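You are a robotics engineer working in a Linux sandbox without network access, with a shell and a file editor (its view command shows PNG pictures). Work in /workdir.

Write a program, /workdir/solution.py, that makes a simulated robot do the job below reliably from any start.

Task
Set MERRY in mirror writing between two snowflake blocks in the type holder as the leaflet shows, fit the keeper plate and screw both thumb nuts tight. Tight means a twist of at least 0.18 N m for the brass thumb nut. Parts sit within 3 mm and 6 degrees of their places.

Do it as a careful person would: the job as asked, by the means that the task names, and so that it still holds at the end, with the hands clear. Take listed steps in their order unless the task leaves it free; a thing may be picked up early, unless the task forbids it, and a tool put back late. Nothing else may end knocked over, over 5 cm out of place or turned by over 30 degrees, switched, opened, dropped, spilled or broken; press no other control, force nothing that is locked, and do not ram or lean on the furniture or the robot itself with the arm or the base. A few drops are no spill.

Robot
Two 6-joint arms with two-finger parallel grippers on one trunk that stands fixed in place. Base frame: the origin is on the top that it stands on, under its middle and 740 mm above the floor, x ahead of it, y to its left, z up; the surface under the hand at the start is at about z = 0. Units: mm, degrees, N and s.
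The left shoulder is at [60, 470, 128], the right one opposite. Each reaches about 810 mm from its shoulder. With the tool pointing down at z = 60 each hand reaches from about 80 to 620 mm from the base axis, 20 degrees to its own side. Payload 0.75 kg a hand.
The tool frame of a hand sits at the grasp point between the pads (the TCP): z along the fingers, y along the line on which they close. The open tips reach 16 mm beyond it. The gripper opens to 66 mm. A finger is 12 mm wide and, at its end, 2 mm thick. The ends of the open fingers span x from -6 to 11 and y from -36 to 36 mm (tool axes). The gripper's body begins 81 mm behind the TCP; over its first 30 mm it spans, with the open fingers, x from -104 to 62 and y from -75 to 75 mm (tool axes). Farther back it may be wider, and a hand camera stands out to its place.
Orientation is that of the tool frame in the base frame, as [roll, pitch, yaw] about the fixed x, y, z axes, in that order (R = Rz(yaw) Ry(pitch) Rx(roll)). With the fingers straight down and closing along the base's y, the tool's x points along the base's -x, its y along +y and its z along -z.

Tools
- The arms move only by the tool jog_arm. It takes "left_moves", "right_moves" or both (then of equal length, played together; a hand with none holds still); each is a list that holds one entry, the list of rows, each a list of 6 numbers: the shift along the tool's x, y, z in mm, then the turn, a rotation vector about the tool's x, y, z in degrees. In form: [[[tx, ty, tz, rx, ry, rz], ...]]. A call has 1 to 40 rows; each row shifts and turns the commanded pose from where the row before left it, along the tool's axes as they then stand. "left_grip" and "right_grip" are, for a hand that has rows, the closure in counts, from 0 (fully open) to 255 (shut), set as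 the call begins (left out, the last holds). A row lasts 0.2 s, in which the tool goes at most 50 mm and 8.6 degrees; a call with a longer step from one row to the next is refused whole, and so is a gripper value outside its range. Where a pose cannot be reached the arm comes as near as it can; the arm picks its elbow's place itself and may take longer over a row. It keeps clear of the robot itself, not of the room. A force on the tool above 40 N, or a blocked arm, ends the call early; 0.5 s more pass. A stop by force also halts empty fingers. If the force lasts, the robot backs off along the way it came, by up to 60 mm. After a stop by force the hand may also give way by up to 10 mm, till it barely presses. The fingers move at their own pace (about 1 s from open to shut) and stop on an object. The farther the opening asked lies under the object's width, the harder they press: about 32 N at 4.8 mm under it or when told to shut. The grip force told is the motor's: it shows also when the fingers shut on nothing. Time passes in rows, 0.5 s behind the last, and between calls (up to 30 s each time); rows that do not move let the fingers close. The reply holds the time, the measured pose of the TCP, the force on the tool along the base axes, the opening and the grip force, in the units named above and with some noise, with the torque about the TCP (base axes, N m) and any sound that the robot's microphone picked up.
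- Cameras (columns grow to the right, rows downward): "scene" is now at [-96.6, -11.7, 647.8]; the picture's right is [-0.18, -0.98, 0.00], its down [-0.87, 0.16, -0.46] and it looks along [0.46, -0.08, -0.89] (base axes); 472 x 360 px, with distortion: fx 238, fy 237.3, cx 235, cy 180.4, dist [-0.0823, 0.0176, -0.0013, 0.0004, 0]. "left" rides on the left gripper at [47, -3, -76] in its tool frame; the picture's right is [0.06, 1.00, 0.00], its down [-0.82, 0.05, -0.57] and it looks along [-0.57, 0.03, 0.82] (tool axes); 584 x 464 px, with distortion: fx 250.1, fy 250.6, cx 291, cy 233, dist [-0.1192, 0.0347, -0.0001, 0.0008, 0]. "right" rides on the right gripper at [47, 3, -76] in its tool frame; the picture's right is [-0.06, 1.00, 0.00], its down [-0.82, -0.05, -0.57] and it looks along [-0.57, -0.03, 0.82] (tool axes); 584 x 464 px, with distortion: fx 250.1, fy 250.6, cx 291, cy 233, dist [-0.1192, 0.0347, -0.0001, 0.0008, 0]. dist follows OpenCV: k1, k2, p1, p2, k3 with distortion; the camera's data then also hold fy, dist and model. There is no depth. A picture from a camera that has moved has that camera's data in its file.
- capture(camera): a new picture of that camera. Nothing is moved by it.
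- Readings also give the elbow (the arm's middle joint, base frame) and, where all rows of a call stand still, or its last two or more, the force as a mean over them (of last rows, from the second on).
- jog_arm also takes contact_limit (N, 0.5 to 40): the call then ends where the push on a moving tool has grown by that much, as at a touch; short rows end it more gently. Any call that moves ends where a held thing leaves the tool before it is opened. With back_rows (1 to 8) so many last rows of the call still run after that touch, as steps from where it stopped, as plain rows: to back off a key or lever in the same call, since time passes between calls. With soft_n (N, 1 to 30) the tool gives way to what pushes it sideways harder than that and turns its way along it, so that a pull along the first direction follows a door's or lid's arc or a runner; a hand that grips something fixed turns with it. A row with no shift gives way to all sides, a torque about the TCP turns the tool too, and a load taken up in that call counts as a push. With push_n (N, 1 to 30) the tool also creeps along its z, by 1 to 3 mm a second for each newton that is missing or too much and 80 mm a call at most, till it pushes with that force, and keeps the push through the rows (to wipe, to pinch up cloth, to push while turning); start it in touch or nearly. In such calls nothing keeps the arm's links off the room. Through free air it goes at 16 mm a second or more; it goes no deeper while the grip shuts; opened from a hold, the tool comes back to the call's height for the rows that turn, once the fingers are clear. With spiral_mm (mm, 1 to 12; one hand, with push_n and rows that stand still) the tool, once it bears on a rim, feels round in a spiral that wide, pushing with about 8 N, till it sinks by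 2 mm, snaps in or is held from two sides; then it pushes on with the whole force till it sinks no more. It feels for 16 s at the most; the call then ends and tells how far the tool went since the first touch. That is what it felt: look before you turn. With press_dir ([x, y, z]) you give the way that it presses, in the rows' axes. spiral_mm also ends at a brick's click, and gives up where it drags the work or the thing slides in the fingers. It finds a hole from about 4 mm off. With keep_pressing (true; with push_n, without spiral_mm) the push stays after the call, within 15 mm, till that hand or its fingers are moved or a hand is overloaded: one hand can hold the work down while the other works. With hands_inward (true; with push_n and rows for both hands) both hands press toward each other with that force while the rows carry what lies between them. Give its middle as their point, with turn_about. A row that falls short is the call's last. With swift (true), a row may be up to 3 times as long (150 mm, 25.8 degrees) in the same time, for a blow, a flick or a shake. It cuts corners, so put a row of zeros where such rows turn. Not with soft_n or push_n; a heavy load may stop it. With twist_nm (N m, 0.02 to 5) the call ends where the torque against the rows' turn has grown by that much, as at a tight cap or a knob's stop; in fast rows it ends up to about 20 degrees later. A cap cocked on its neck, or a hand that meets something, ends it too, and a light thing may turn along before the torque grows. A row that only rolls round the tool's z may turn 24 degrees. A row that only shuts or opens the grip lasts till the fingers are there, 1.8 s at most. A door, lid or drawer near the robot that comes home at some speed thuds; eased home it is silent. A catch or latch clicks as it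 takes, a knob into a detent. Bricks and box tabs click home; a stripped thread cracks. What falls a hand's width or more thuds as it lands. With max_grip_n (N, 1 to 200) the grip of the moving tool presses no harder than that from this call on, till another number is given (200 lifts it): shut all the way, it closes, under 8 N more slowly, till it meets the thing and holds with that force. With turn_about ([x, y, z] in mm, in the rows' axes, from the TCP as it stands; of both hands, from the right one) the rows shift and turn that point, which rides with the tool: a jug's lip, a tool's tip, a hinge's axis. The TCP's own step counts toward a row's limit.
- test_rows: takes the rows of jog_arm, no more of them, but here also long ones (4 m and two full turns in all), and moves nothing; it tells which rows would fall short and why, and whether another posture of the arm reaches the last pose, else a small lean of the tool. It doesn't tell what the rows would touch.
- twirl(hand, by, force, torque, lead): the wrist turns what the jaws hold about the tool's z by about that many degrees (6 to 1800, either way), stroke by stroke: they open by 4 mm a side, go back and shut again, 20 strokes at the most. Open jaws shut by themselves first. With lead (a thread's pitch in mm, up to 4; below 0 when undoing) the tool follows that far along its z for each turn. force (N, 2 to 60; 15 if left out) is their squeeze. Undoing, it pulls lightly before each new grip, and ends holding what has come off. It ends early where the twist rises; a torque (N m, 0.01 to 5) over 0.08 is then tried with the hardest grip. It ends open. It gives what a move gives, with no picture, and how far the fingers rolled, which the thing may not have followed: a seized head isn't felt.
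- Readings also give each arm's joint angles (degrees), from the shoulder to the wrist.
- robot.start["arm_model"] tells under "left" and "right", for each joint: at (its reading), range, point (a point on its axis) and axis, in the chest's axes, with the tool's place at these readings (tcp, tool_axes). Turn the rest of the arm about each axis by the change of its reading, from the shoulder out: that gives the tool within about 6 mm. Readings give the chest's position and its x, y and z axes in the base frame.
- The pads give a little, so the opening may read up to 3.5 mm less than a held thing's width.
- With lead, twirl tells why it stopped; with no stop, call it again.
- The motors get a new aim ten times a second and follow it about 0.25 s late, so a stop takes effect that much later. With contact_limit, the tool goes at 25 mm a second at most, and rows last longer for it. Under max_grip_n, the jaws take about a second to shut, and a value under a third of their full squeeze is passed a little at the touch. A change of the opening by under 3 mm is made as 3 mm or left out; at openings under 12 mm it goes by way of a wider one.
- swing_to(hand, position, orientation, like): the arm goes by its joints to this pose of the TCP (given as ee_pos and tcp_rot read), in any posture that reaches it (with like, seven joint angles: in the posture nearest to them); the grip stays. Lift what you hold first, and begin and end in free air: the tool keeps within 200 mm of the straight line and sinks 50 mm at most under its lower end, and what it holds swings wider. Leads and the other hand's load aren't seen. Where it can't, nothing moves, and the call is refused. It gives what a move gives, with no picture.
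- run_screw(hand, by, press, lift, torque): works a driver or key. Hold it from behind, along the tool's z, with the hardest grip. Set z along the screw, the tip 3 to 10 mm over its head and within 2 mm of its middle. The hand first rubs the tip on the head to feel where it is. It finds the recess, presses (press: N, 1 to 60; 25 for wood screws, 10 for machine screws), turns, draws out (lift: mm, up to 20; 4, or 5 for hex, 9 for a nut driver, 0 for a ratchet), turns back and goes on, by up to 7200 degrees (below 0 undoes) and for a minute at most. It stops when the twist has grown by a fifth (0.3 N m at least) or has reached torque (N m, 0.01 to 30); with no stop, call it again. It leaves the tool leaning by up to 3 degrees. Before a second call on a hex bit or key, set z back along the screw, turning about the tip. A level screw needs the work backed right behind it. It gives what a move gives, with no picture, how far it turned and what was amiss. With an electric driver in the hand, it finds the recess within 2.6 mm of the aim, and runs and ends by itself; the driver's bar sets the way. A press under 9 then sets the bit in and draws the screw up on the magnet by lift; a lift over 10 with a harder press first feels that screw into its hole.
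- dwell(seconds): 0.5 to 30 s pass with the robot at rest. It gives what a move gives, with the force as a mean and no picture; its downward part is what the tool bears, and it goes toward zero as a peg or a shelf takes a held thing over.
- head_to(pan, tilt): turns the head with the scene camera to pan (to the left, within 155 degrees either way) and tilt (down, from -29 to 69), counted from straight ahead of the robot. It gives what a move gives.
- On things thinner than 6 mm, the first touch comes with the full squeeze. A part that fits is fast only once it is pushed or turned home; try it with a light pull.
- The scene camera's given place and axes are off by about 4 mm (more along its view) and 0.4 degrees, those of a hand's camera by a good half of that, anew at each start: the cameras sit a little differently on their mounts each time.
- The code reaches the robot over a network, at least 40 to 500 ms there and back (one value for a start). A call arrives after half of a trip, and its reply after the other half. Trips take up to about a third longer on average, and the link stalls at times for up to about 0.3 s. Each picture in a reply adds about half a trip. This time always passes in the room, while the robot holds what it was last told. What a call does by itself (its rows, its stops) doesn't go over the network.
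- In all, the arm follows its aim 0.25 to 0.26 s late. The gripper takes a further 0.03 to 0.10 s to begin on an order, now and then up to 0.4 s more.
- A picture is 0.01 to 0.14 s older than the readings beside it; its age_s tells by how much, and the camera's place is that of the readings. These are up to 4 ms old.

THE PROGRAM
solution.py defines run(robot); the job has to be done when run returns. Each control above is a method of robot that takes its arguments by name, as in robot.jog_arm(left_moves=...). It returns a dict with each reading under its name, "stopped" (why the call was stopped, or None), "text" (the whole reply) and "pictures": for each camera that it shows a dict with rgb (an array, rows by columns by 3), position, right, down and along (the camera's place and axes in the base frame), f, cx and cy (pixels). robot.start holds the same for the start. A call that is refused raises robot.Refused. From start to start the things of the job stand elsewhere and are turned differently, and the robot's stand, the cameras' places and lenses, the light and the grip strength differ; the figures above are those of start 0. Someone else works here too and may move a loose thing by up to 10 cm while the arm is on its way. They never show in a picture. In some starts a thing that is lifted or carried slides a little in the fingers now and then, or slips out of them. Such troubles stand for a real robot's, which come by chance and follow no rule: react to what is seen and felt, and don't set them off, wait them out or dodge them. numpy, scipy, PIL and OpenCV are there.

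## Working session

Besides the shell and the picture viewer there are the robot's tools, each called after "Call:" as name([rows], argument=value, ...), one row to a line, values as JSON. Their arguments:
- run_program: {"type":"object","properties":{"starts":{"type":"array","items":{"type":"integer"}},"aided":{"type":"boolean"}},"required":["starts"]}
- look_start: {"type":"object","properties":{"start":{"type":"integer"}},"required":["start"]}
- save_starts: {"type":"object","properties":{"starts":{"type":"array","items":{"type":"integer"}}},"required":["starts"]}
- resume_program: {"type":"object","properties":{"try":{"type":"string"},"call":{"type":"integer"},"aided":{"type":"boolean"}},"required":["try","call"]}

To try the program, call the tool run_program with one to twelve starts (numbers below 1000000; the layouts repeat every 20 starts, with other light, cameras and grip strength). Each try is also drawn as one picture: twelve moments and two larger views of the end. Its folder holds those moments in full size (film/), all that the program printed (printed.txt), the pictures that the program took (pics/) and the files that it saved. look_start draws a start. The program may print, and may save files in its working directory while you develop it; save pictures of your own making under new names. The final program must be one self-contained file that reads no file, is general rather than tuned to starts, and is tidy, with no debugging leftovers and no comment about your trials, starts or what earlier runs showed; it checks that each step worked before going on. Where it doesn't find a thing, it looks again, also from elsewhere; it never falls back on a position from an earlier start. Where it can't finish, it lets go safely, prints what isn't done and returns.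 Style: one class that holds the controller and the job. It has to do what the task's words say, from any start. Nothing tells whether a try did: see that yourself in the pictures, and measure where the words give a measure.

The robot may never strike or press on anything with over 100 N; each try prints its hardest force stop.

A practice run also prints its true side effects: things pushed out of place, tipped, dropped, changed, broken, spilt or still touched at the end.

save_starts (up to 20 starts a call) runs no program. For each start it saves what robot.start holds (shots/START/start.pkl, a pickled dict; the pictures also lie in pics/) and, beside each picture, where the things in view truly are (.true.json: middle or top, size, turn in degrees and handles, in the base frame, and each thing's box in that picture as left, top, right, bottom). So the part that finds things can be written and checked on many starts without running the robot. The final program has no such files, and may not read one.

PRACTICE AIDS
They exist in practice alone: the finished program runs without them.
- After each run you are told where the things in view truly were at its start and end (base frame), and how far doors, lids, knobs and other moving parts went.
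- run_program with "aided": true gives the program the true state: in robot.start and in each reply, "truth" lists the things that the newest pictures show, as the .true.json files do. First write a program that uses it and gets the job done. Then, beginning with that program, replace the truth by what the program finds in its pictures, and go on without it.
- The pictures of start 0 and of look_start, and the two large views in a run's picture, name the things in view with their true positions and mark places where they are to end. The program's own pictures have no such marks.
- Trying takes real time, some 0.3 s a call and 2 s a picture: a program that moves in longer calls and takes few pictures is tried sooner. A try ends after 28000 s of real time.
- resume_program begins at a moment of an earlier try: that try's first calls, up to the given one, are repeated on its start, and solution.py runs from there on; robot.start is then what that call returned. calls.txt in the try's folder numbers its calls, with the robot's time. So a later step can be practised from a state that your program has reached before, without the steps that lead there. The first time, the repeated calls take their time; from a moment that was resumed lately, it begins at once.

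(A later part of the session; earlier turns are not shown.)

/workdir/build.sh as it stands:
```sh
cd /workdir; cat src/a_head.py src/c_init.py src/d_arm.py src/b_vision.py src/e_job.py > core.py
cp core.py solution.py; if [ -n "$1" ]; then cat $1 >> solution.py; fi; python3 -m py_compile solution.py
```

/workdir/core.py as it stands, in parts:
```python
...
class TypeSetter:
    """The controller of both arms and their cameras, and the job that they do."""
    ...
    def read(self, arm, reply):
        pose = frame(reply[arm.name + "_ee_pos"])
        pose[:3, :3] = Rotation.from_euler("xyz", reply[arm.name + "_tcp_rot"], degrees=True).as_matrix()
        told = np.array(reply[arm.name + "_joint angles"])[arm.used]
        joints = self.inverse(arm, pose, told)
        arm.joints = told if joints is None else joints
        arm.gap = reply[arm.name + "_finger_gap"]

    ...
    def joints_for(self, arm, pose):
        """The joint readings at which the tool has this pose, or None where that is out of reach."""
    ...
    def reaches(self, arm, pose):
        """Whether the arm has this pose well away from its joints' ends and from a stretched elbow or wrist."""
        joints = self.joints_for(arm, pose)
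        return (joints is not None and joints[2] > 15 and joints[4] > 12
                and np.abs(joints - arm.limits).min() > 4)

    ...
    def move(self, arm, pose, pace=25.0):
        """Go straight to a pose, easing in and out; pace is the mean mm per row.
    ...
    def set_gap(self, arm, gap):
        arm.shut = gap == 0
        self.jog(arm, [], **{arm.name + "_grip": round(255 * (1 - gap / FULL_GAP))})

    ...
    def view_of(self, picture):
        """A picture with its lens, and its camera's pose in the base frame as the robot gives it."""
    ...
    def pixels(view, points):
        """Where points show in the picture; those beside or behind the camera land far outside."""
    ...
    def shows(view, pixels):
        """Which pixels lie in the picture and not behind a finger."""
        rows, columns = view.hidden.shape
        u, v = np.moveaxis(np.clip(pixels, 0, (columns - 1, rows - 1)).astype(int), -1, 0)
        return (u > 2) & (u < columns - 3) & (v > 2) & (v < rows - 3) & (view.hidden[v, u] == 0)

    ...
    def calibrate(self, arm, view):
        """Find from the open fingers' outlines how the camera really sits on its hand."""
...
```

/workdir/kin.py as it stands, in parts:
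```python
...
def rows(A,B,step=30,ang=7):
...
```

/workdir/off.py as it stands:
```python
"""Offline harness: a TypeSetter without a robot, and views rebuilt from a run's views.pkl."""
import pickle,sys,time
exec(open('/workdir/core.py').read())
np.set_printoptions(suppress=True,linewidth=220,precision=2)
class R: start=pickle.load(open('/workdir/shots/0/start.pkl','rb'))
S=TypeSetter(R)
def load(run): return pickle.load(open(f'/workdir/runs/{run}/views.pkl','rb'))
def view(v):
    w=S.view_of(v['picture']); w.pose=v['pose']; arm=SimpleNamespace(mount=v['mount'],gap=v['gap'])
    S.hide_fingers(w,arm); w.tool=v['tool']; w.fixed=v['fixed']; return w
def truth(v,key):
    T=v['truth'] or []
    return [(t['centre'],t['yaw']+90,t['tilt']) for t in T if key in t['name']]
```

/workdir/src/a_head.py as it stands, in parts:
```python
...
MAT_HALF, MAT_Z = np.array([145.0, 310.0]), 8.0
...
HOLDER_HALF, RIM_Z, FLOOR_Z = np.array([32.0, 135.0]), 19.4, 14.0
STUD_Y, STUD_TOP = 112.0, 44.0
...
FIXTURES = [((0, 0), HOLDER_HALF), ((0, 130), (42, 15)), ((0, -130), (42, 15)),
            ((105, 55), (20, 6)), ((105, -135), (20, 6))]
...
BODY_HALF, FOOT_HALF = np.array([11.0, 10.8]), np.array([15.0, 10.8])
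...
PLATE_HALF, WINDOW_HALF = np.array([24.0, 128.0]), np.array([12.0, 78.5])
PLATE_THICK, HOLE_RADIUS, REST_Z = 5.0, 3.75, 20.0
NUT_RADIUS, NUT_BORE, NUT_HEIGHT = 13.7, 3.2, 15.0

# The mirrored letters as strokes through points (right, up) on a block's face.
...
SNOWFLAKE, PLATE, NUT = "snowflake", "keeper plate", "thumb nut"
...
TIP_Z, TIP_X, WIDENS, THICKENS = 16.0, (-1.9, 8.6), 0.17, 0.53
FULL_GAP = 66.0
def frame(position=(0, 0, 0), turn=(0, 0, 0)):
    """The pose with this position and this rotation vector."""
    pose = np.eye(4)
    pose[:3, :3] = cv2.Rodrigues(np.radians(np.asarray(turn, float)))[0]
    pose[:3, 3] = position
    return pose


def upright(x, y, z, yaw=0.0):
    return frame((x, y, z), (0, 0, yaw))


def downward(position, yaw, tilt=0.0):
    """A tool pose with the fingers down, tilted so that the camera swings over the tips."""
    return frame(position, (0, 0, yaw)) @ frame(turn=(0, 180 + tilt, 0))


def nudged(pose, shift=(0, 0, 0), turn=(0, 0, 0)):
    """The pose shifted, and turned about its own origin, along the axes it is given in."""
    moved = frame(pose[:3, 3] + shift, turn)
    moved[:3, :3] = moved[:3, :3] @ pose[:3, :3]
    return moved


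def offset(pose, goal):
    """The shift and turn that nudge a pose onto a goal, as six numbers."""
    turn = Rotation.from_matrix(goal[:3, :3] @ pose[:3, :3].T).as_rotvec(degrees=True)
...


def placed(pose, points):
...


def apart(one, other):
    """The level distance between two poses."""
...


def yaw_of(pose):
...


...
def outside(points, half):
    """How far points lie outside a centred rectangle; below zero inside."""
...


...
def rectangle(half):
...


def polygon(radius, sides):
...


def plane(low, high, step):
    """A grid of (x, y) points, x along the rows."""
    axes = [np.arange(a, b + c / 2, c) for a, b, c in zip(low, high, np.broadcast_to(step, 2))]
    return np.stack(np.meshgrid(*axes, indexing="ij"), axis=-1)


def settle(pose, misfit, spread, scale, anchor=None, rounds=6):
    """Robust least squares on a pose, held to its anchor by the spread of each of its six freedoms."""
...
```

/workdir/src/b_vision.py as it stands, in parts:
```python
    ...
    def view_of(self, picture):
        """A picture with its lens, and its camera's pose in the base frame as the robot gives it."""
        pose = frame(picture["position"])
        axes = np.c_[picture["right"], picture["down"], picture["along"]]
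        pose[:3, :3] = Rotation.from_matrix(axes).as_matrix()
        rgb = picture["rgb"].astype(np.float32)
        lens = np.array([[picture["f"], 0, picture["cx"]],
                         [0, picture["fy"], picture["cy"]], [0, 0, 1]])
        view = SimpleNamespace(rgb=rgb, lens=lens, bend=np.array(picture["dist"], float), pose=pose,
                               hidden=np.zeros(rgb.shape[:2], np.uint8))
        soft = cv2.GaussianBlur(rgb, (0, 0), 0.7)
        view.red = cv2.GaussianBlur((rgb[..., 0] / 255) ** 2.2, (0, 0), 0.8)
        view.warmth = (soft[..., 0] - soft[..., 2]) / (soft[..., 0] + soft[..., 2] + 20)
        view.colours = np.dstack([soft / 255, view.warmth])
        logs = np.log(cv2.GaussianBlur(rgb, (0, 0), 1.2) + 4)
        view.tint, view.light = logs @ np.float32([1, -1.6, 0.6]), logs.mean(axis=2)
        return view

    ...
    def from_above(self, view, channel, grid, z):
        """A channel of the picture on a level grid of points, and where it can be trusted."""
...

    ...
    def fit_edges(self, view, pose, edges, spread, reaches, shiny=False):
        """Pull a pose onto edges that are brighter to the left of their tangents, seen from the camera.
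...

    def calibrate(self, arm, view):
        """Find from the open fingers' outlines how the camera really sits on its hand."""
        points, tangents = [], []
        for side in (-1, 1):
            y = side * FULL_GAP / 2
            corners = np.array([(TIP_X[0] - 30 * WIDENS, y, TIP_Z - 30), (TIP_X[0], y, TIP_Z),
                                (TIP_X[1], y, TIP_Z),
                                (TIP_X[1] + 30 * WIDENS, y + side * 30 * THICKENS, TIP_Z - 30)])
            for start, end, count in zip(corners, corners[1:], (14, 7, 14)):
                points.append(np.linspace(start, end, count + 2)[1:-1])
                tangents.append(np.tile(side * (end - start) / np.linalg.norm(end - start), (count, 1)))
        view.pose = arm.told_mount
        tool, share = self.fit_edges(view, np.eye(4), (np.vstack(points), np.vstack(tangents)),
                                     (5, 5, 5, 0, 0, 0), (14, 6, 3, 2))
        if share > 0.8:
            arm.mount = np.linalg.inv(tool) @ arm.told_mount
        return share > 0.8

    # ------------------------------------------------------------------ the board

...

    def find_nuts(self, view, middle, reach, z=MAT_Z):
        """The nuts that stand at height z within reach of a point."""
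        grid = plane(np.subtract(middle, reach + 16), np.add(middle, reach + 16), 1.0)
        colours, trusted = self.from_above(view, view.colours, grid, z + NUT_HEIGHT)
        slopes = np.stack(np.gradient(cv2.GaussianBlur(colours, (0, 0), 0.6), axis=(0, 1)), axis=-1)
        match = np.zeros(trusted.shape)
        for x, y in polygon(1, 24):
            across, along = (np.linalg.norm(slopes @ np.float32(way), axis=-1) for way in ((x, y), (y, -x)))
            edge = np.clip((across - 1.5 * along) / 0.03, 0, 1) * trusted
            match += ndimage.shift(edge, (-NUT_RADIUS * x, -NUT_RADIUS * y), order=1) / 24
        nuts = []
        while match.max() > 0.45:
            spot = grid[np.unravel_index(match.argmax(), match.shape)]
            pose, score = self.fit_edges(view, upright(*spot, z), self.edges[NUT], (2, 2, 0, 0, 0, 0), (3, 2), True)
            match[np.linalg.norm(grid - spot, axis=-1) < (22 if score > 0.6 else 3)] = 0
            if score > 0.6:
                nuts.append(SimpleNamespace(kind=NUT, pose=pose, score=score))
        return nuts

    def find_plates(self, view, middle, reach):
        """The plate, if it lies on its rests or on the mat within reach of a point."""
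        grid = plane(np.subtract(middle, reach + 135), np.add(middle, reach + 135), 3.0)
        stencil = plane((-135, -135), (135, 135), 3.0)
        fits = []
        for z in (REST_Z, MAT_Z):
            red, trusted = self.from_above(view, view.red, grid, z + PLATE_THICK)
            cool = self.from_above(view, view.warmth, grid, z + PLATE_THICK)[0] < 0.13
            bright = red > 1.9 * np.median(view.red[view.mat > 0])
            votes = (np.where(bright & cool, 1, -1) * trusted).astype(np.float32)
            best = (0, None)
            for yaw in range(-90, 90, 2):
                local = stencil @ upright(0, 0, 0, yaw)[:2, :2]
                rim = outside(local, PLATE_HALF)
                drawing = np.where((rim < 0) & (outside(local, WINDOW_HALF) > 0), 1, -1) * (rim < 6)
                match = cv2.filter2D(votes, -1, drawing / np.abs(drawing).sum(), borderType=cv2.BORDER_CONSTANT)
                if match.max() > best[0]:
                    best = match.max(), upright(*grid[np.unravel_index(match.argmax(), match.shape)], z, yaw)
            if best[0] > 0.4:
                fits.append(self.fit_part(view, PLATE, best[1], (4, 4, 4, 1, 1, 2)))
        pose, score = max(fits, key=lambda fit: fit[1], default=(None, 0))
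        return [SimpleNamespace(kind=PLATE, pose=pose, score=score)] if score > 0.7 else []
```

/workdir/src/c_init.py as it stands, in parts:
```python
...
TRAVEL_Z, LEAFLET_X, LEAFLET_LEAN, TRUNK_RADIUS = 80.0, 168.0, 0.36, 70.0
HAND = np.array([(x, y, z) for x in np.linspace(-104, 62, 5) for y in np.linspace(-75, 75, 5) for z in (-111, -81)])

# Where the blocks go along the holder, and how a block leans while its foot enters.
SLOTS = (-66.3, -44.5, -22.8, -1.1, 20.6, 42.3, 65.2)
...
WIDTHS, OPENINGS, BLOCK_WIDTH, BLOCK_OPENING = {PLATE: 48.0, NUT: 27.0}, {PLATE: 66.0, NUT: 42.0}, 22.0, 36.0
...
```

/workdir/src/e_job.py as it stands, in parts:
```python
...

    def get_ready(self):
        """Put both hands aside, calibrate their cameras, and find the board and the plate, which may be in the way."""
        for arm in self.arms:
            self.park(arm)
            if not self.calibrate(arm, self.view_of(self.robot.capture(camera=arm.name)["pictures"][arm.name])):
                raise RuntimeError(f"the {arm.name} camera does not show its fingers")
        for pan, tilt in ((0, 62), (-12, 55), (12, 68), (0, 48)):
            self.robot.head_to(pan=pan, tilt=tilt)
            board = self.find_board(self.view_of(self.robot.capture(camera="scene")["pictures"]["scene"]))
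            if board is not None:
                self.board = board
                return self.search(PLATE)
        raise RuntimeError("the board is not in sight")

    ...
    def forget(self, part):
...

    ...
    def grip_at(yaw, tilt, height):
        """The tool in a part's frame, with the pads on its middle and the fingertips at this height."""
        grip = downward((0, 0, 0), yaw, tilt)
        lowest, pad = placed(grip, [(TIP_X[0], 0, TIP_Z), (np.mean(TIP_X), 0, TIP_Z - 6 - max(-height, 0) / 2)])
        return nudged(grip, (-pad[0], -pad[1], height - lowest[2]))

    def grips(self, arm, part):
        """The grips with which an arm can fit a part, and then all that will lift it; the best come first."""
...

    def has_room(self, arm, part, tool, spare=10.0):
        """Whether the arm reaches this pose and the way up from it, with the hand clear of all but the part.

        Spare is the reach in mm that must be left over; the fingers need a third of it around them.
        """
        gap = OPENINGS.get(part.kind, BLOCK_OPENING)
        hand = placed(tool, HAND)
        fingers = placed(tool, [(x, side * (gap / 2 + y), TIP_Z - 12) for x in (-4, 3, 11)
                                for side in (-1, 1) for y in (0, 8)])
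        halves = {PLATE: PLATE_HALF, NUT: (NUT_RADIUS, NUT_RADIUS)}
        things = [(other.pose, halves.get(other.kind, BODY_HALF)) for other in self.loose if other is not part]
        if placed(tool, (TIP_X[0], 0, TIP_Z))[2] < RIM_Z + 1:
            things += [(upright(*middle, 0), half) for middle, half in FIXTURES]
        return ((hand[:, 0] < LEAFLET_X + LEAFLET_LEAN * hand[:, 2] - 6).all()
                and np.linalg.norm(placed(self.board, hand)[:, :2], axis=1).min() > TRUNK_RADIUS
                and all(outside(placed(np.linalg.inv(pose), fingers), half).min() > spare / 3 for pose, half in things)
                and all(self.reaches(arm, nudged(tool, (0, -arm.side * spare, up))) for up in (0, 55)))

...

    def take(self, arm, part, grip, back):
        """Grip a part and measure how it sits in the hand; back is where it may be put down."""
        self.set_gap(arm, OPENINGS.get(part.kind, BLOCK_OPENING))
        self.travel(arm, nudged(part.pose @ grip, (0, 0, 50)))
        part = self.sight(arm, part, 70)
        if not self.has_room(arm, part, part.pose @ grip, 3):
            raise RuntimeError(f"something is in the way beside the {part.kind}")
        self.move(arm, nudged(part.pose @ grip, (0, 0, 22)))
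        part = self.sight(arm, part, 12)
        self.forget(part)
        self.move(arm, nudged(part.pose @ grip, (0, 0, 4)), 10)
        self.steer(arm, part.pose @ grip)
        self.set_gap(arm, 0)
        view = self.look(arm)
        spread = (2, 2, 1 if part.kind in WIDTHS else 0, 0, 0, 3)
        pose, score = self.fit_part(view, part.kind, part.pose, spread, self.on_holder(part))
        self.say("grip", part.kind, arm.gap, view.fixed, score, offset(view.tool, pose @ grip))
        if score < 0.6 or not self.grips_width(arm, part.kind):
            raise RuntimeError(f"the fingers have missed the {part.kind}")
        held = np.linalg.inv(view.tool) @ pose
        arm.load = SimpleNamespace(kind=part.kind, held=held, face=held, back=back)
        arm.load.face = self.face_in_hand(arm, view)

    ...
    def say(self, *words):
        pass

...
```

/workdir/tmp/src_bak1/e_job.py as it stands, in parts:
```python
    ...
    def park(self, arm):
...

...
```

View /workdir/tmp/a.png

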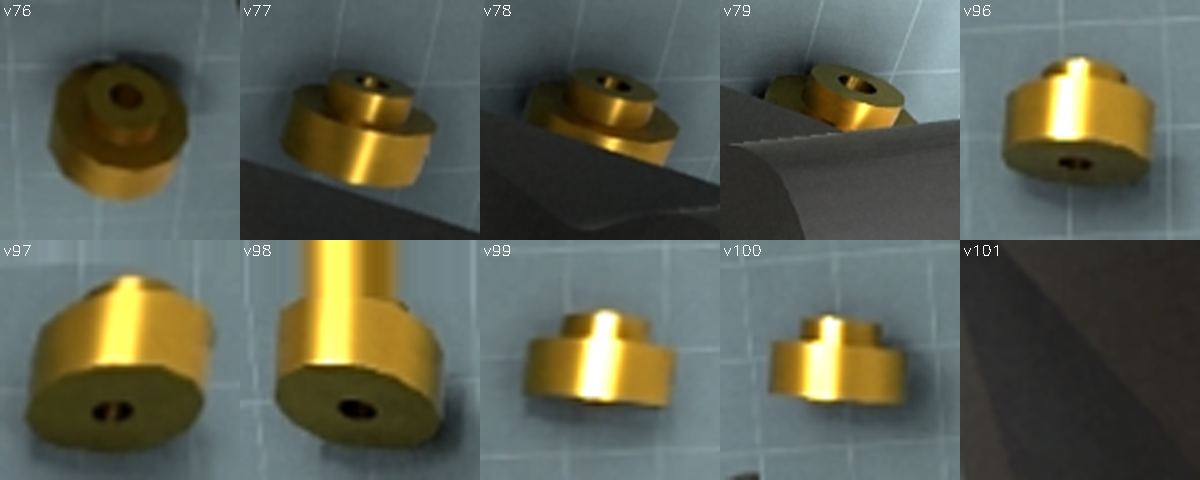

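```bash
cd /workdir && cat > n3.py <<'E'
from off import *
import glob
for d in sorted(glob.glob('runs/019_*')+glob.glob('runs/022_*')):
    V=load(d[5:]); out=[]
    acc={'nut':[],'blk':[],'table':[],'mat':[]}
    for v in V[::3]:
        T=v['truth'] or []; H=[t for t in T if 'board' in t['name']]
        if not H or not v['fixed']: continue
        H=np.array(H[0]['centre'])*(1,1,0); w=view(v)
        def samp(P,key):
            px=S.pixels(w,np.array(P,float)); ok=S.shows(w,px)&(np.linalg.norm(np.array(P)-w.pose[:3,3],axis=1)<270); px=px[ok].astype(int); acc[key]+=list(w.warmth[px[:,1],px[:,0]])
        for t in T:
            c=np.array(t['centre'])-H
            if 'nut' in t['name'] and c[2]<17: samp([(*(c[:2]+p),23) for p in polygon(8,12)],'nut')
            if 'block' in t['name'] and c[2]<21 and t['yaw']==-90: samp([(*(c[:2]+p),29.3) for p in rectangle(np.array([9.3,9.3]))],'blk')
        samp([(x,y,0) for x in (-160,160) for y in range(-300,300,50)],'table')
        samp([(x,y,8) for x in (-120,-60) for y in range(-150,60,30)],'mat')
    print(d[5:],{k:np.percentile(a,(10,50,90)).round(2).tolist() for k,a in acc.items() if a})
E
python3 n3.py
```

```text
019_start20 {'nut': [0.42, 0.49, 0.6], 'blk': [0.16, 0.27, 0.32], 'table': [0.11, 0.19, 0.22], 'mat': [-0.08, -0.01, 0.0]}
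019_start21 {'nut': [0.43, 0.5, 0.55], 'blk': [0.02, 0.18, 0.22], 'table': [-0.0, 0.09, 0.13], 'mat': [-0.12, -0.11, -0.09]}
019_start22 {'nut': [0.14, 0.52, 0.56], 'blk': [-0.03, 0.14, 0.2], 'table': [-0.02, 0.07, 0.14], 'mat': [-0.14, -0.13, -0.08]}
019_start23 {'nut': [0.48, 0.51, 0.59], 'blk': [0.16, 0.23, 0.28], 'table': [0.09, 0.16, 0.19], 'mat': [-0.05, -0.04, -0.02]}
019_start24 {'nut': [0.15, 0.54, 0.6], 'blk': [0.19, 0.26, 0.31], 'table': [0.11, 0.17, 0.2], 'mat': [-0.06, -0.04, -0.03]}
019_start25 {'nut': [0.37, 0.51, 0.56], 'blk': [0.08, 0.22, 0.26], 'table': [0.09, 0.13, 0.16], 'mat': [-0.1, -0.08, -0.07]}
022_start23 {'nut': [0.49, 0.57, 0.61], 'blk': [0.11, 0.23, 0.28], 'table': [0.1, 0.16, 0.2], 'mat': [-0.05, -0.03, -0.02]}
022_start26 {'nut': [0.47, 0.51, 0.58], 'blk': [0.14, 0.24, 0.29], 'table': [0.14, 0.17, 0.19], 'mat': [-0.06, -0.04, -0.03]}
022_start27 {'nut': [0.52, 0.59, 0.61], 'blk': [0.07, 0.22, 0.26], 'table': [0.09, 0.16, 0.23], 'mat': [-0.06, -0.05, 0.01]}
022_start28 {'nut': [0.42, 0.51, 0.54], 'blk': [0.06, 0.2, 0.25], 'table': [0.05, 0.12, 0.14], 'mat': [-0.1, -0.09, -0.08]}
022_start29 {'nut': [0.46, 0.55, 0.57], 'blk': [0.09, 0.2, 0.25], 'table': [0.03, 0.13, 0.18], 'mat': [-0.09, -0.08, -0.04]}
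022_start30 {}
022_start31 {'nut': [0.25, 0.53, 0.58], 'blk': [0.14, 0.25, 0.29], 'table': [0.09, 0.16, 0.19], 'mat': [-0.07, -0.05, -0.04]}
022_start32 {'nut': [0.52, 0.58, 0.6], 'blk': [0.09, 0.23, 0.27], 'table': [0.1, 0.16, 0.19], 'mat': [-0.06, -0.05, -0.02]}
022_start33 {'nut': [0.26, 0.52, 0.56], 'blk': [0.14, 0.23, 0.27], 'table': [0.1, 0.15, 0.17], 'mat': [-0.09, -0.08, -0.05]}
022_start34 {'nut': [0.46, 0.54, 0.57], 'blk': [0.17, 0.29, 0.35], 'table': [0.13, 0.21, 0.24], 'mat': [-0.06, -0.0, 0.01]}
022_start35 {'nut': [0.43, 0.54, 0.58], 'blk': [0.11, 0.24, 0.29], 'table': [0.07, 0.16, 0.19], 'mat': [-0.08, -0.05, -0.03]}
022_start36 {'nut': [0.39, 0.55, 0.58], 'blk': [0.1, 0.23, 0.28], 'table': [0.09, 0.16, 0.19], 'mat': [-0.06, -0.05, -0.04]}
```

```bash
cd /workdir && ls runs/022_start30/pics | head -12; cat > c1.py <<'E'
from off import *
import json
def pic(path):
    p=json.load(open(path+'.json')); p['rgb']=cv2.imread(path+'.png')[...,::-1].copy(); return p
if __name__=='__main__':
    p=pic('runs/022_start30/pics/'+sys.argv[1]); print({k:v for k,v in p.items() if k!='rgb'})
    cv2.imwrite('tmp/a.png',np.hstack([p['rgb'][...,::-1],pic('runs/022_start30/pics/'+sys.argv[2])['rgb'][...,::-1]]))
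E
python3 c1.py $(ls runs/022_start30/pics | grep right.png | sed -n 2p | sed 's/.png//') $(ls runs/022_start30/pics | grep left.png | sed -n 2p | sed 's/.png//'); grep -n -B2 -A1 "in the way" runs/022_start31/out.txt | cut -c1-180 | head -30
```

```text
000_left.json
000_left.png
000_right.json
000_right.png
000_scene.json
000_scene.png
002_left.json
002_left.png
005_right.json
005_right.png
007_left.json
007_left.png
{'position': [253.4, -447.8, 273.5], 'right': [0.0583, 0.9983, 0.0057], 'down': [0.8181, -0.0511, 0.5728], 'along': [0.5721, -0.0287, -0.8196], 'f': 250.1, 'cx': 291.0, 'cy': 233.0, 'fy': 250.6, 'dist': [-0.1192, 0.0347, -0.0001, 0.0008, 0], 'model': 'radial', 'age_s': 0.128}
27-[73 v16] line True [('sn', (0.96), -0.2, -66.6, 180.0), ('M', (0.98), -0.4, -44.6, 0.1)]
28-[73 v16] shift E left [ 109.9  272.1    8.    -0.    -0.  -122.6] [110. 270.]
29:[77 v17] TROUBLE something is in the way beside the E
30-[80 v18] line True [('sn', (0.96), -0.2, -66.6, 180.0), ('M', (0.98), -0.5, -44.6, -0.1)]
31-[80 v18] shift E left [ 109.8  272.1    8.    -0.    -0.  -122.7] [110. 270.]
32:[84 v19] TROUBLE something is in the way beside the E
33-[87 v20] line True [('sn', (0.96), -0.2, -66.6, -179.9), ('M', (0.97), -0.5, -44.6, -0.1)]
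34-[87 v20] shift E left [ 109.8  272.     8.    -0.    -0.  -122.6] [110. 270.]
35:[91 v21] TROUBLE something is in the way beside the E
36-[94 v22] line True [('sn', (0.96), -0.3, -66.6, 179.9), ('M', (0.98), -0.5, -44.6, -0.0)]
37-[94 v22] shift E left [ 109.9  272.     8.    -0.    -0.  -122.7] [110. 270.]
38:[98 v23] TROUBLE something is in the way beside the E
39-[101 v24] line True [('sn', (0.96), -0.2, -66.6, 180.0), ('M', (0.97), -0.5, -44.6, 0.0)]
40-[101 v24] shift E left [ 109.8  272.1    8.    -0.    -0.  -122.6] [110. 270.]
41:[105 v25] TROUBLE something is in the way beside the E
42-[108 v26] line True [('sn', (0.96), -0.2, -66.6, 179.9), ('M', (0.98), -0.5, -44.6, 0.0)]
43-[108 v26] shift E left [ 109.8  272.1    8.    -0.    -0.  -122.7] [110. 270.]
44:[112 v27] TROUBLE something is in the way beside the E
45-[115 v28] line True [('sn', (0.96), -0.2, -66.6, 180.0), ('M', (0.98), -0.4, -44.6, -0.1)]
```

View /workdir/tmp/a.png

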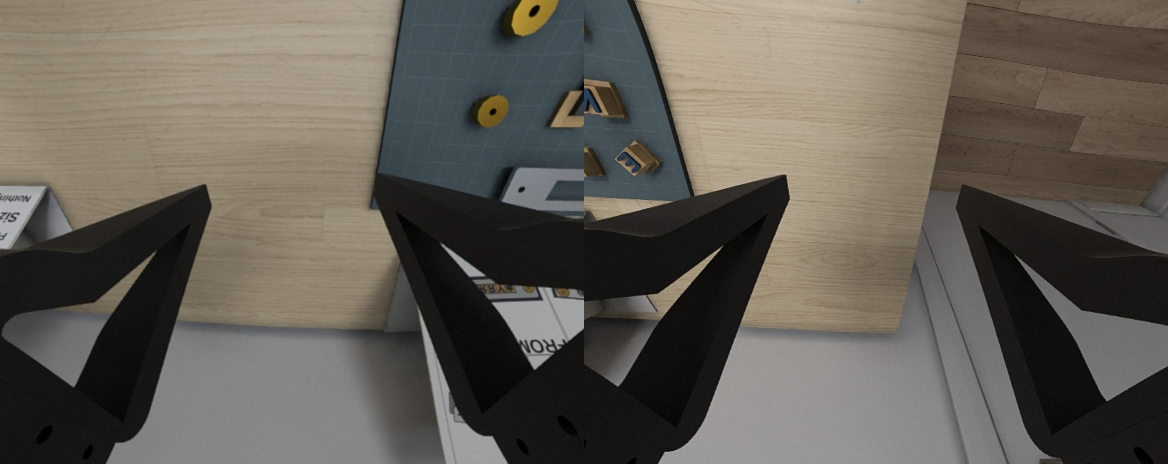

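```bash
cd /workdir && cat > c2.py <<'E'
from c1 import *
import glob
orig=S.fit_edges; last={}
def fe(*a,**k):
    r=orig(*a,**k); last['r']=r; return r
S.fit_edges=fe
for d in sorted(glob.glob('runs/022_*')):
    st=pickle.load(open(d+'/jogs.pkl','rb'))[1]; st['pictures']={n:pic(d+'/pics/000_'+n) for n in ('left','right')}
    class R2: start=st
    T=TypeSetter(R2); row=[]
    for arm,f in ((T.left,'002_left'),(T.right,'005_right')):
        g=sorted(glob.glob(d+'/pics/00[1-9]_'+arm.name+'.png'))[0][:-4]
        S.calibrate(arm,S.view_of(pic(g))); row.append((last['r'][0][:3,3].round(1).tolist(),round(float(last['r'][1]),2)))
    print(d[5:],row)
V=load('022_start31')
for i in (16,17):
    v=V[i]; S.board=v['board']; S.left.bias=v['bias']; p=SimpleNamespace(kind='E',pose=upright(109.8,272.1,8,-122.7))
    print([(k,S.joints_for(S.left,p.pose@g).round(1).tolist()) for k,g in enumerate(S.grips(S.left,p)[1]) if S.has_room(S.left,p,p.pose@g,10 if i==16 else 3)])
E
python3 c2.py
```

```text
022_start23 [([3.5, 2.1, -1.4], 0.88), ([0.4, 0.6, -1.2], 0.98)]
022_start26 [([1.7, -1.6, 2.2], 0.98), ([-0.7, 1.9, -0.7], 0.96)]
022_start27 [([0.7, -0.9, 5.7], 0.97), ([0.3, 0.4, 1.5], 0.98)]
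022_start28 [([-0.6, 2.9, 4.4], 0.8), ([-1.8, 0.8, 1.7], 0.97)]
022_start29 [([-2.0, -0.5, -0.6], 0.96), ([1.5, -2.2, 0.6], 0.95)]
022_start30 [([2.4, -0.7, -4.1], 0.97), ([1.2, -0.1, -2.1], 0.74)]
022_start31 [([-0.2, 2.3, -0.8], 0.96), ([5.6, -1.2, -0.1], 0.83)]
022_start32 [([-1.1, 0.5, 3.9], 0.96), ([1.8, 1.7, -1.4], 0.87)]
022_start33 [([1.8, -1.0, 2.0], 0.97), ([0.4, -2.0, -0.3], 0.86)]
022_start34 [([-0.2, 0.9, 1.7], 0.97), ([2.2, 1.2, -0.5], 0.96)]
022_start35 [([-1.6, -0.8, 4.7], 0.97), ([-2.8, 1.5, 1.0], 0.96)]
022_start36 [([0.3, -1.9, -3.3], 0.94), ([-2.3, -2.2, -0.2], 0.95)]
[(1, [38.0, 12.5, 116.1, -4.1, 30.2, -170.9]), (3, [46.8, 25.9, 94.3, -22.2, 65.1, -64.7]), (7, [42.3, 23.8, 95.7, -12.1, 61.3, -73.6])]
[(3, [46.9, 25.8, 94.5, -22.3, 65.0, -64.6]), (7, [42.4, 23.8, 95.9, -12.2, 61.3, -73.5])]
```

```bash
cd /workdir && python3 - <<'E'
def sub(path, old, new):
    s=open(path).read(); assert s.count(old)==1, (path, old, s.count(old)); open(path,'w').write(s.replace(old,new))
# calibration from several places
s=open('src/b_vision.py').read()
a=s.index('    def calibrate'); b=s.index('    # ------------------------------------------------------------------ the board')
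s=s[:a]+'''    def fit_mount(self, arm, view):
        """How the camera really sits on its hand, by the open fingers' outlines, and how well they show."""
        points, tangents = [], []
        for side in (-1, 1):
            y = side * FULL_GAP / 2
            corners = np.array([(TIP_X[0] - 30 * WIDENS, y, TIP_Z - 30), (TIP_X[0], y, TIP_Z),
                                (TIP_X[1], y, TIP_Z),
                                (TIP_X[1] + 30 * WIDENS, y + side * 30 * THICKENS, TIP_Z - 30)])
            for start, end, count in zip(corners, corners[1:], (14, 7, 14)):
                points.append(np.linspace(start, end, count + 2)[1:-1])
                tangents.append(np.tile(side * (end - start) / np.linalg.norm(end - start), (count, 1)))
        view.pose = arm.told_mount
        tool, share = self.fit_edges(view, np.eye(4), (np.vstack(points), np.vstack(tangents)),
                                     (5, 5, 5, 0, 0, 0), (14, 6, 3, 2))
        return np.linalg.inv(tool) @ arm.told_mount, share

'''+s[b:]
open('src/b_vision.py','w').write(s)
s=open('src/e_job.py').read()
a=s.index('    def get_ready'); b=s.index('        for pan, tilt in')
s=s[:a]+'''    def calibrate(self, arm):
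        """Find the camera's place on its hand, from a picture of the fingers against the bare table."""
        best = 0.0
        self.set_gap(arm, FULL_GAP)
        for x, y, z, yaw in ((280, 460, 150, 0), (300, 490, 180, 20), (330, 440, 160, 60), (260, 420, 220, -20)):
            self.move(arm, np.linalg.inv(self.board) @ downward((x, arm.side * y, z), arm.side * yaw))
            mount, share = self.fit_mount(arm, self.view_of(self.robot.capture(camera=arm.name)["pictures"][arm.name]))
            self.say("calibrate", arm.name, share, offset(arm.told_mount, mount)[:3])
            if share > best:
                arm.mount, best = mount, share
            if best > 0.92:
                break
        if best < 0.6:
            raise RuntimeError(f"the {arm.name} camera does not show its fingers")

    def get_ready(self):
        """Put both hands aside, calibrate their cameras, and find the board and the plate, which may be in the way."""
        for arm in self.arms:
            self.park(arm)
            self.calibrate(arm)
'''+s[b:]
a=s.index('    def has_room'); b=s.index('    def take(')
s=s[:a]+'''    def clearance(self, part, points):
        """The least level distance from some points to what else stands on the board and is as high."""
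        halves = {PLATE: PLATE_HALF, NUT: (NUT_RADIUS, NUT_RADIUS)}
        things = [(other.pose, halves.get(other.kind, BODY_HALF), np.inf) for other in self.loose if other is not part]
        things += [(upright(*middle, 0), half, RIM_Z + 1) for middle, half in FIXTURES]
        return min(outside(placed(np.linalg.inv(upright(*pose[:3, 3], yaw_of(pose))), points), half)
                   .min(where=points[:, 2] < top, initial=np.inf) for pose, half, top in things)

    def finger_room(self, part, tool):
        """How far the fingers, opened for a part, stay from all else."""
        gap = OPENINGS.get(part.kind, BLOCK_OPENING)
        fingers = placed(tool, [(x, side * (gap / 2 + y), TIP_Z - 12) for x in (-4, 3, 11)
                                for side in (-1, 1) for y in (0, 8)])
        fingers[:, 2] = placed(tool, [(x, 0, TIP_Z) for x in TIP_X])[:, 2].min()
        return self.clearance(part, fingers)

    def has_room(self, arm, part, tool):
        """Whether the arm well reaches this pose and the way up from it, with the hand clear of all but the part."""
        hand = placed(tool, HAND)
        return ((hand[:, 0] < LEAFLET_X + LEAFLET_LEAN * hand[:, 2] - 6).all()
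                and np.linalg.norm(placed(self.board, hand)[:, :2], axis=1).min() > TRUNK_RADIUS
                and self.finger_room(part, tool) > 3
                and self.clearance(part, hand[hand[:, 2] < STUD_TOP + 5] * (1, 1, 0)) > 18
                and all(self.reaches(arm, nudged(tool, (0, -arm.side * 10, up))) for up in (0, 55)))

    def free_spots(self, part):
        """The places on the mat that have room for a part, from the nearest on."""
        spots = [upright(*spot, MAT_Z) for spot in plane((-110, -280), (110, 280), 10.0).reshape(-1, 2)]
        return (spot for spot in sorted(spots, key=lambda spot: apart(spot, part.pose))
                if self.clearance(part, spot[None, :3, 3]) > 34)

    def plan_shift(self, arm, part):
        """An arm, its grip and a free spot to bring a part to, so that this arm can fit it from there."""
        fitting = self.grips(arm, part)[0][0]
        for hand in sorted(self.arms, key=lambda hand: hand is not arm):
            for grip in self.grips(hand, part)[1]:
                if self.has_room(hand, part, part.pose @ grip):
                    for spot in self.free_spots(part):
                        if self.has_room(arm, part, spot @ fitting) and self.has_room(hand, part, spot @ grip):
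                            return hand, grip, spot
        self.forget(part)
        raise RuntimeError(f"there is no room to grip the {part.kind}")

'''+s[b:]
open('src/e_job.py','w').write(s)
sub('src/e_job.py','''        if not self.has_room(arm, part, part.pose @ grip, 3):''','''        if self.finger_room(part, part.pose @ grip) < 1:''')
sub('src/e_job.py','''        lowest, pad = placed(grip, [(TIP_X[0], 0, TIP_Z), (np.mean(TIP_X), 0, TIP_Z - 6 - max(-height, 0) / 2)])
''','''        lowest, pad = placed(grip, [(TIP_X[tilt < 0], 0, TIP_Z), (np.mean(TIP_X), 0, TIP_Z - 6 - max(-height, 0) / 2)])
''')
sub('src/c_init.py','''HAND = np.array([(x, y, z) for x in np.linspace(-104, 62, 5) for y in np.linspace(-75, 75, 5) for z in (-111, -81)])
''','''HAND = np.array([(x, y, z) for x in np.linspace(-104, 62, 5) for y in np.linspace(-75, 75, 5) for z in (-111, -81)]
                + [(*point, -200) for point in polygon(55, 8)])
''')
E
sh build.sh dev.py; cat > cov.py <<'E'
from off import *
S.loose=[]
for b in ((250,-60),(350,-10)):
    S.board=upright(*b,0)
    for xy in ((30,-215),(-40,-215),(-60,-150),(-75,-88),(-80,-30),(-70,40),(-60,110),(70,-110),(70,110),(0,170),(0,-170)):
        p=SimpleNamespace(kind=NUT,pose=upright(*xy,8)); row=[]
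        for t in (35,25,15,0,-43):
            row.append(''.join('.lrb'[sum(k*S.has_room(a,p,p.pose@S.grip_at(y,t,4 if t>=0 else 2.5)) for k,a in ((1,S.left),(2,S.right)))] for y in range(-180,180,20)))
        print(b,f'{str(xy):12}',*row)
E
python3 cov.py
```

```text
(250, -60) (30, -215)   rr.rrrr..........r rr.rrrrr.r.rrrrrrr rr.rrrrrrrrrrrrrrr rr.rrrrrrrrrrrrrrr .........rr.rrrrrr
(250, -60) (-40, -215)  rrr.rrrrr.......rr rrrrrrrrrrrrrrrrrr rrrrrrrrrrrrrrrrrr rrr.rrrrrrrrrrrrrr r......rrrrrrrrrrr
(250, -60) (-60, -150)  rrr.r............r rrrrr....rrrr....r rrr......rrrr..... rrr......rrrr..... ........rrrr.r....
(250, -60) (-75, -88)   rrr..rr..r........ rrrrrrrrrrrrbbr.b. rrrrrrrrrrrrrbrbrr rrrrrrrrrrrrrrrrrr .........rrrr.r...
(250, -60) (-80, -30)   ..rr.....r........ ..rrrrrrrrbbbbr... ..rr.rrrrrbbbbr... .bbblbbbbbbbbbr.bb ...........rr.....
(250, -60) (-70, 40)    ...r.........llb.. ...b.rrrbbbbbbrb.. ...blbbbbbbbbbrb.. b..blbbbbbbbbbrb.. ......b.....r.....
(250, -60) (-60, 110)   ..........l....... .........bl....... .........bb....... bbb......bbb...... ..................
(250, -60) (70, -110)   r................. r............r...r r............r...r r......rrr......rr ..................
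(250, -60) (70, 110)    b...............lb bb...r..........lb bb...b..........lb lll...llllll....ll ..................
(250, -60) (0, 170)     ............lll... ....bb......lll... ...bbbb.....lll... ...llll.....lll... ...lll............
(250, -60) (0, -170)    ....rrr........... ...rrrr......rr... ...rrrr.....rrrr.. ....rrr.....rrrr.. .............rrr..
(350, -10) (30, -215)   rr.rrrr..........r rr.rrrrr.r.rrrrrrr rr.rrrrrrrrrrrrrrr rr.rrrrrrrrrrrrrrr .........rr.rrrrrr
(350, -10) (-40, -215)  rr.rrrrrr.......rr rrrrrrrrrrrrrrrrrr rr.rrrrrrrrrrrrrrr rr.rrrrrrrrrrrrrrr r......rrrr.rrrrrr
(350, -10) (-60, -150)  rrr.r............r rrrrr....rrrr....r rrr......rrrr..... rrr......rrrr..... ........rrrr.r....
(350, -10) (-75, -88)   brr.rrr..r.....bbb rrr.rrrrrrrrbbbbbb rrr.rrrrrrrrbbbbbb rrr.rrrrrrrrrrrrrr ......bbbbrr.rr...
(350, -10) (-80, -30)   bbrrr....r.....bbb bbr.rrrrrrbbbbbbbb bbb.rrrrrbbbbbbbbb bbblbbbbbbbbbbbrbb ......rbbbbr......
(350, -10) (-70, 40)    bbbb.........llllb bbbbbrrbbllllll.bb bbblbbbbbblllll.bb bbblbbbbbbbbbbbrbb .......lbbbbl.....
(350, -10) (-60, 110)   bbb.......l......l lbb......ll......l llb......ll....... lll......lll...... ........lbbb......
(350, -10) (70, -110)   r................. r............r...r r............r...r r......rrr......rr ..................
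(350, -10) (70, 110)    l..............lll ll.............lll ll...l.........l.l lll...llllll...l.l ......l...........
(350, -10) (0, 170)     ............llll.. ....ll......llll.. ...llll.....llll.. ...llll.....llll.. ...llll...........
(350, -10) (0, -170)    ...rrrr........... ...rrrr......rr... ...rrrr.....rrrr.. ...rrrr.....rrrr.. ............rrrr..
```

```bash
cd /workdir && python3 - <<'E'
def sub(path, old, new):
    s=open(path).read(); assert s.count(old)==1, (path, old, s.count(old)); open(path,'w').write(s.replace(old,new))
sub('src/a_head.py','''NUT_RADIUS, NUT_BORE, NUT_HEIGHT = 13.7, 3.2, 15.0
''','''NUT_RADIUS, NUT_BORE, NUT_HEIGHT, COLLAR_RADIUS, COLLAR_HEIGHT = 13.7, 3.2, 15.0, 8.0, 5.0
NUT_HEAD = (0, 0, (COLLAR_HEIGHT + NUT_HEIGHT) / 2)
''')
sub('src/a_head.py','''def plane(low, high, step):''','''def nut_bottom(pose):
    """The height of a nut's lowest point, however it leans."""
    rims = (COLLAR_RADIUS, 0), (NUT_RADIUS - 0.7, COLLAR_HEIGHT), (NUT_RADIUS - 0.7, NUT_HEIGHT)
    return pose[2, 3] + min(z * pose[2, 2] - radius * np.hypot(*pose[:2, 2]) for radius, z in rims)


def nut_resting(x, y, z, heading, lean):
    """The pose of a nut that rests at height z, its head over (x, y), leaning toward a heading."""
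    pose = upright(x, y, 0, heading) @ frame(turn=(0, lean, 0)) @ frame(np.negative(NUT_HEAD))
    return nudged(pose, (0, 0, z - nut_bottom(pose)))


def plane(low, high, step):''')
s=open('src/b_vision.py').read()
a=s.index('    def find_nuts'); b=s.index('    def find_plates')
s=s[:a]+'''    def fit_brass(self, view, pose, spread):
        """Fit the outline of a nut in any attitude to the brass in the picture; gives its pose and how well it fits."""
        def drawing(trial):
            camera = np.linalg.inv(trial) @ view.pose
            ways = rays @ camera[:3, :3].T
            lengths = ways @ (NUT_HEAD - camera[:3, 3]) + np.linspace(-14, 14, 19)[:, None]
            x, y, z = np.moveaxis(camera[:3, 3] + lengths[..., None] * ways, -1, 0)
            radius = np.hypot(x, y)
            head = np.maximum(radius - NUT_RADIUS, COLLAR_HEIGHT - z)
            collar = np.maximum(radius - COLLAR_RADIUS, -z)
            return 0.5 - 0.5 * np.tanh(np.maximum(np.minimum(head, collar), z - NUT_HEIGHT).min(axis=0) / blur)

        head = placed(pose, NUT_HEAD)
        corners = self.pixels(view, head + polygon(24, 8) @ view.pose[:3, :2].T)
        pixels = plane(corners.min(axis=0), corners.max(axis=0), np.ptp(corners, axis=0) / 40).reshape(-1, 2)
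        pixels = pixels[self.shows(view, pixels)]
        if len(pixels) < 400:
            return pose, 0.0
        rays, anchor = self.rays(view, pixels), pose
        rays /= np.linalg.norm(rays, axis=1, keepdims=True)
        seen = ndimage.map_coordinates(view.brass, pixels.T[::-1], order=1)
        for blur in (2.0, 0.8):
            pose = settle(pose, lambda trial: drawing(trial) - seen, spread, 1.0, anchor, 4)
        return pose, 1 - np.mean((drawing(pose) - seen) ** 2) / (seen.var() + 1e-6)

    def find_nuts(self, view, middle, reach):
        """The nuts on the mat within reach of a point, be they upright, on their side or on their head."""
        grid = plane(np.subtract(middle, reach + 16), np.add(middle, reach + 16), 1.0)
        brass, trusted = self.from_above(view, view.brass, grid, MAT_Z + 12)
        match, nuts = ndimage.gaussian_filter(brass * trusted, 7), []
        while match.max() > 0.55:
            spot = grid[np.unravel_index(match.argmax(), match.shape)]
            match[np.linalg.norm(grid - spot, axis=-1) < 20] = 0
            fits = [self.fit_brass(view, nut_resting(*spot, MAT_Z, 0, lean), (4, 4, 0, 0, 0, 0)) for lean in (0, 180)]
            fits += [self.fit_brass(view, nut_resting(*spot, MAT_Z, heading, 90), (0, 4, 4, 20, 0, 0))
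                     for heading in range(0, 360, 45)]
            nuts.append(fits)
        return nuts

'''+s[b:]
open('src/b_vision.py','w').write(s)
sub('src/b_vision.py','''        view.colours =''','''        view.brass = np.clip((view.warmth - 0.24) / 0.18, 0, 1)
        view.colours =''')
E
sh build.sh dev.py; cat > n4.py <<'E'
from off import *
def nuts(v):
    T=v['truth'] or []; H=[t for t in T if 'board' in t['name']]
    if not H: return []
    H=np.array(H[0]['centre'])*(1,1,0)
    return [(np.array(t['centre'])-H,t['yaw']+90,t['tilt']) for t in T if 'nut' in t['name']]
if __name__=='__main__':
  for run,idx in (('022_start33',(72,73,74,76,77,78,96,97,98,99,100)),):
    V=load(run)
    for i in idx:
        v=V[i]; w=view(v); t=time.time()
        for fits in S.find_nuts(w,(0,-215),70):
            k=2+np.argmax([f[1] for f in fits[2:]]); p=fits[k][0]
            print(i,np.array([f[1] for f in fits]),placed(fits[0][0],(0,0,7.5))[:2],placed(p,(0,0,7.5))[:2],round(np.degrees(np.arctan2(p[1,2],p[0,2]))),round(time.time()-t,1))
    print(nuts(V[77]))
E
python3 n4.py
```

```text
72 [0.95 0.98 0.72 0.82 0.82 0.72 0.7  0.8  0.8  0.69] [  30.28 -214.49] [  28.57 -216.88] 49 0.7
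73 [0.9  0.93 0.85 0.88 0.83 0.76 0.88 0.9  0.81 0.76] [ -40.75 -215.48] [ -37.02 -212.73] -136 0.9
73 [0.95 0.96 0.63 0.73 0.75 0.66 0.65 0.77 0.8  0.7 ] [  29.77 -215.89] [  30.05 -212.54] -91 0.9
74 [0.9  0.93 0.64 0.79 0.82 0.72 0.66 0.84 0.88 0.79] [  29.65 -216.32] [  30.07 -212.21] -92 0.9
74 [0.9  0.9  0.85 0.85 0.86 0.72 0.88 0.87 0.86 0.76] [ -40.22 -215.78] [ -35.27 -214.42] -169 0.9
76 [0.89 0.91 0.9  0.88 0.89 0.92 0.87 0.91 0.89 0.92] [  26.68 -229.81] [  24.24 -223.92] -42 1.1
76 [0.91 0.94 0.8  0.79 0.76 0.8  0.78 0.79 0.76 0.79] [ -40.2  -215.22] [ -38.13 -212.47] 126 1.1
77 [0.9  0.93 0.5  0.74 0.77 0.69 0.58 0.77 0.82 0.74] [ -40.19 -216.11] [ -39.91 -212.69] -92 1.0
77 [0.88 0.91 0.91 0.71 0.81 0.9  0.88 0.78 0.87 0.92] [  27.16 -231.29] [  23.33 -227.46] -48 1.0
78 [0.87 0.91 0.6  0.78 0.81 0.72 0.64 0.82 0.87 0.78] [ -40.24 -216.52] [ -39.93 -212.33] -91 0.6
97 [0.53 0.59 0.7  0.64 0.69 0.7  0.65 0.61 0.7  0.67] [  28.62 -217.95] [  25.64 -219.91] 10 0.4
98 [0.68 0.69 0.57 0.8  0.7  0.72 0.59 0.73 0.73 0.64] [  25.87 -214.36] [  24.37 -219.59] 48 0.5
[(array([  26., -223.,   21.]), 262.0, 90), (array([ -40., -215.,   16.]), 0.0, 0)]
```

```bash
cd /workdir && cat > n5.py <<'E'
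from n4 import *
V=load('022_start33'); rows=[[],[],[]]
for i,c in ((72,(30,-215,16)),(74,(30,-215,16)),(76,(26,-223,21)),(77,(26,-223,21)),(96,(26,-223,21)),(99,(26,-223,21)),(100,(26,-223,21))):
    v=V[i]; w=view(v); c=np.array(c,float); p=S.pixels(w,c); d=np.linalg.norm(w.pose[:3,3]-c); r=int(26*w.lens[0,0]/d)
    for k,ch in enumerate((v['picture']['rgb'][...,::-1].astype(np.float32),np.dstack([(w.warmth+0.15)*330]*3).astype(np.float32),np.dstack([w.brass*255]*3).astype(np.float32))):
        im=cv2.getRectSubPix(np.ascontiguousarray(ch),(2*r,2*r),tuple(map(float,p)))
        rows[k].append(cv2.resize(im.clip(0,255).astype(np.uint8),(180,180),interpolation=cv2.INTER_NEAREST))
cv2.imwrite('tmp/a.png',np.vstack([np.hstack(r) for r in rows]))
E
python3 n5.py
```

```text
(no output)
```

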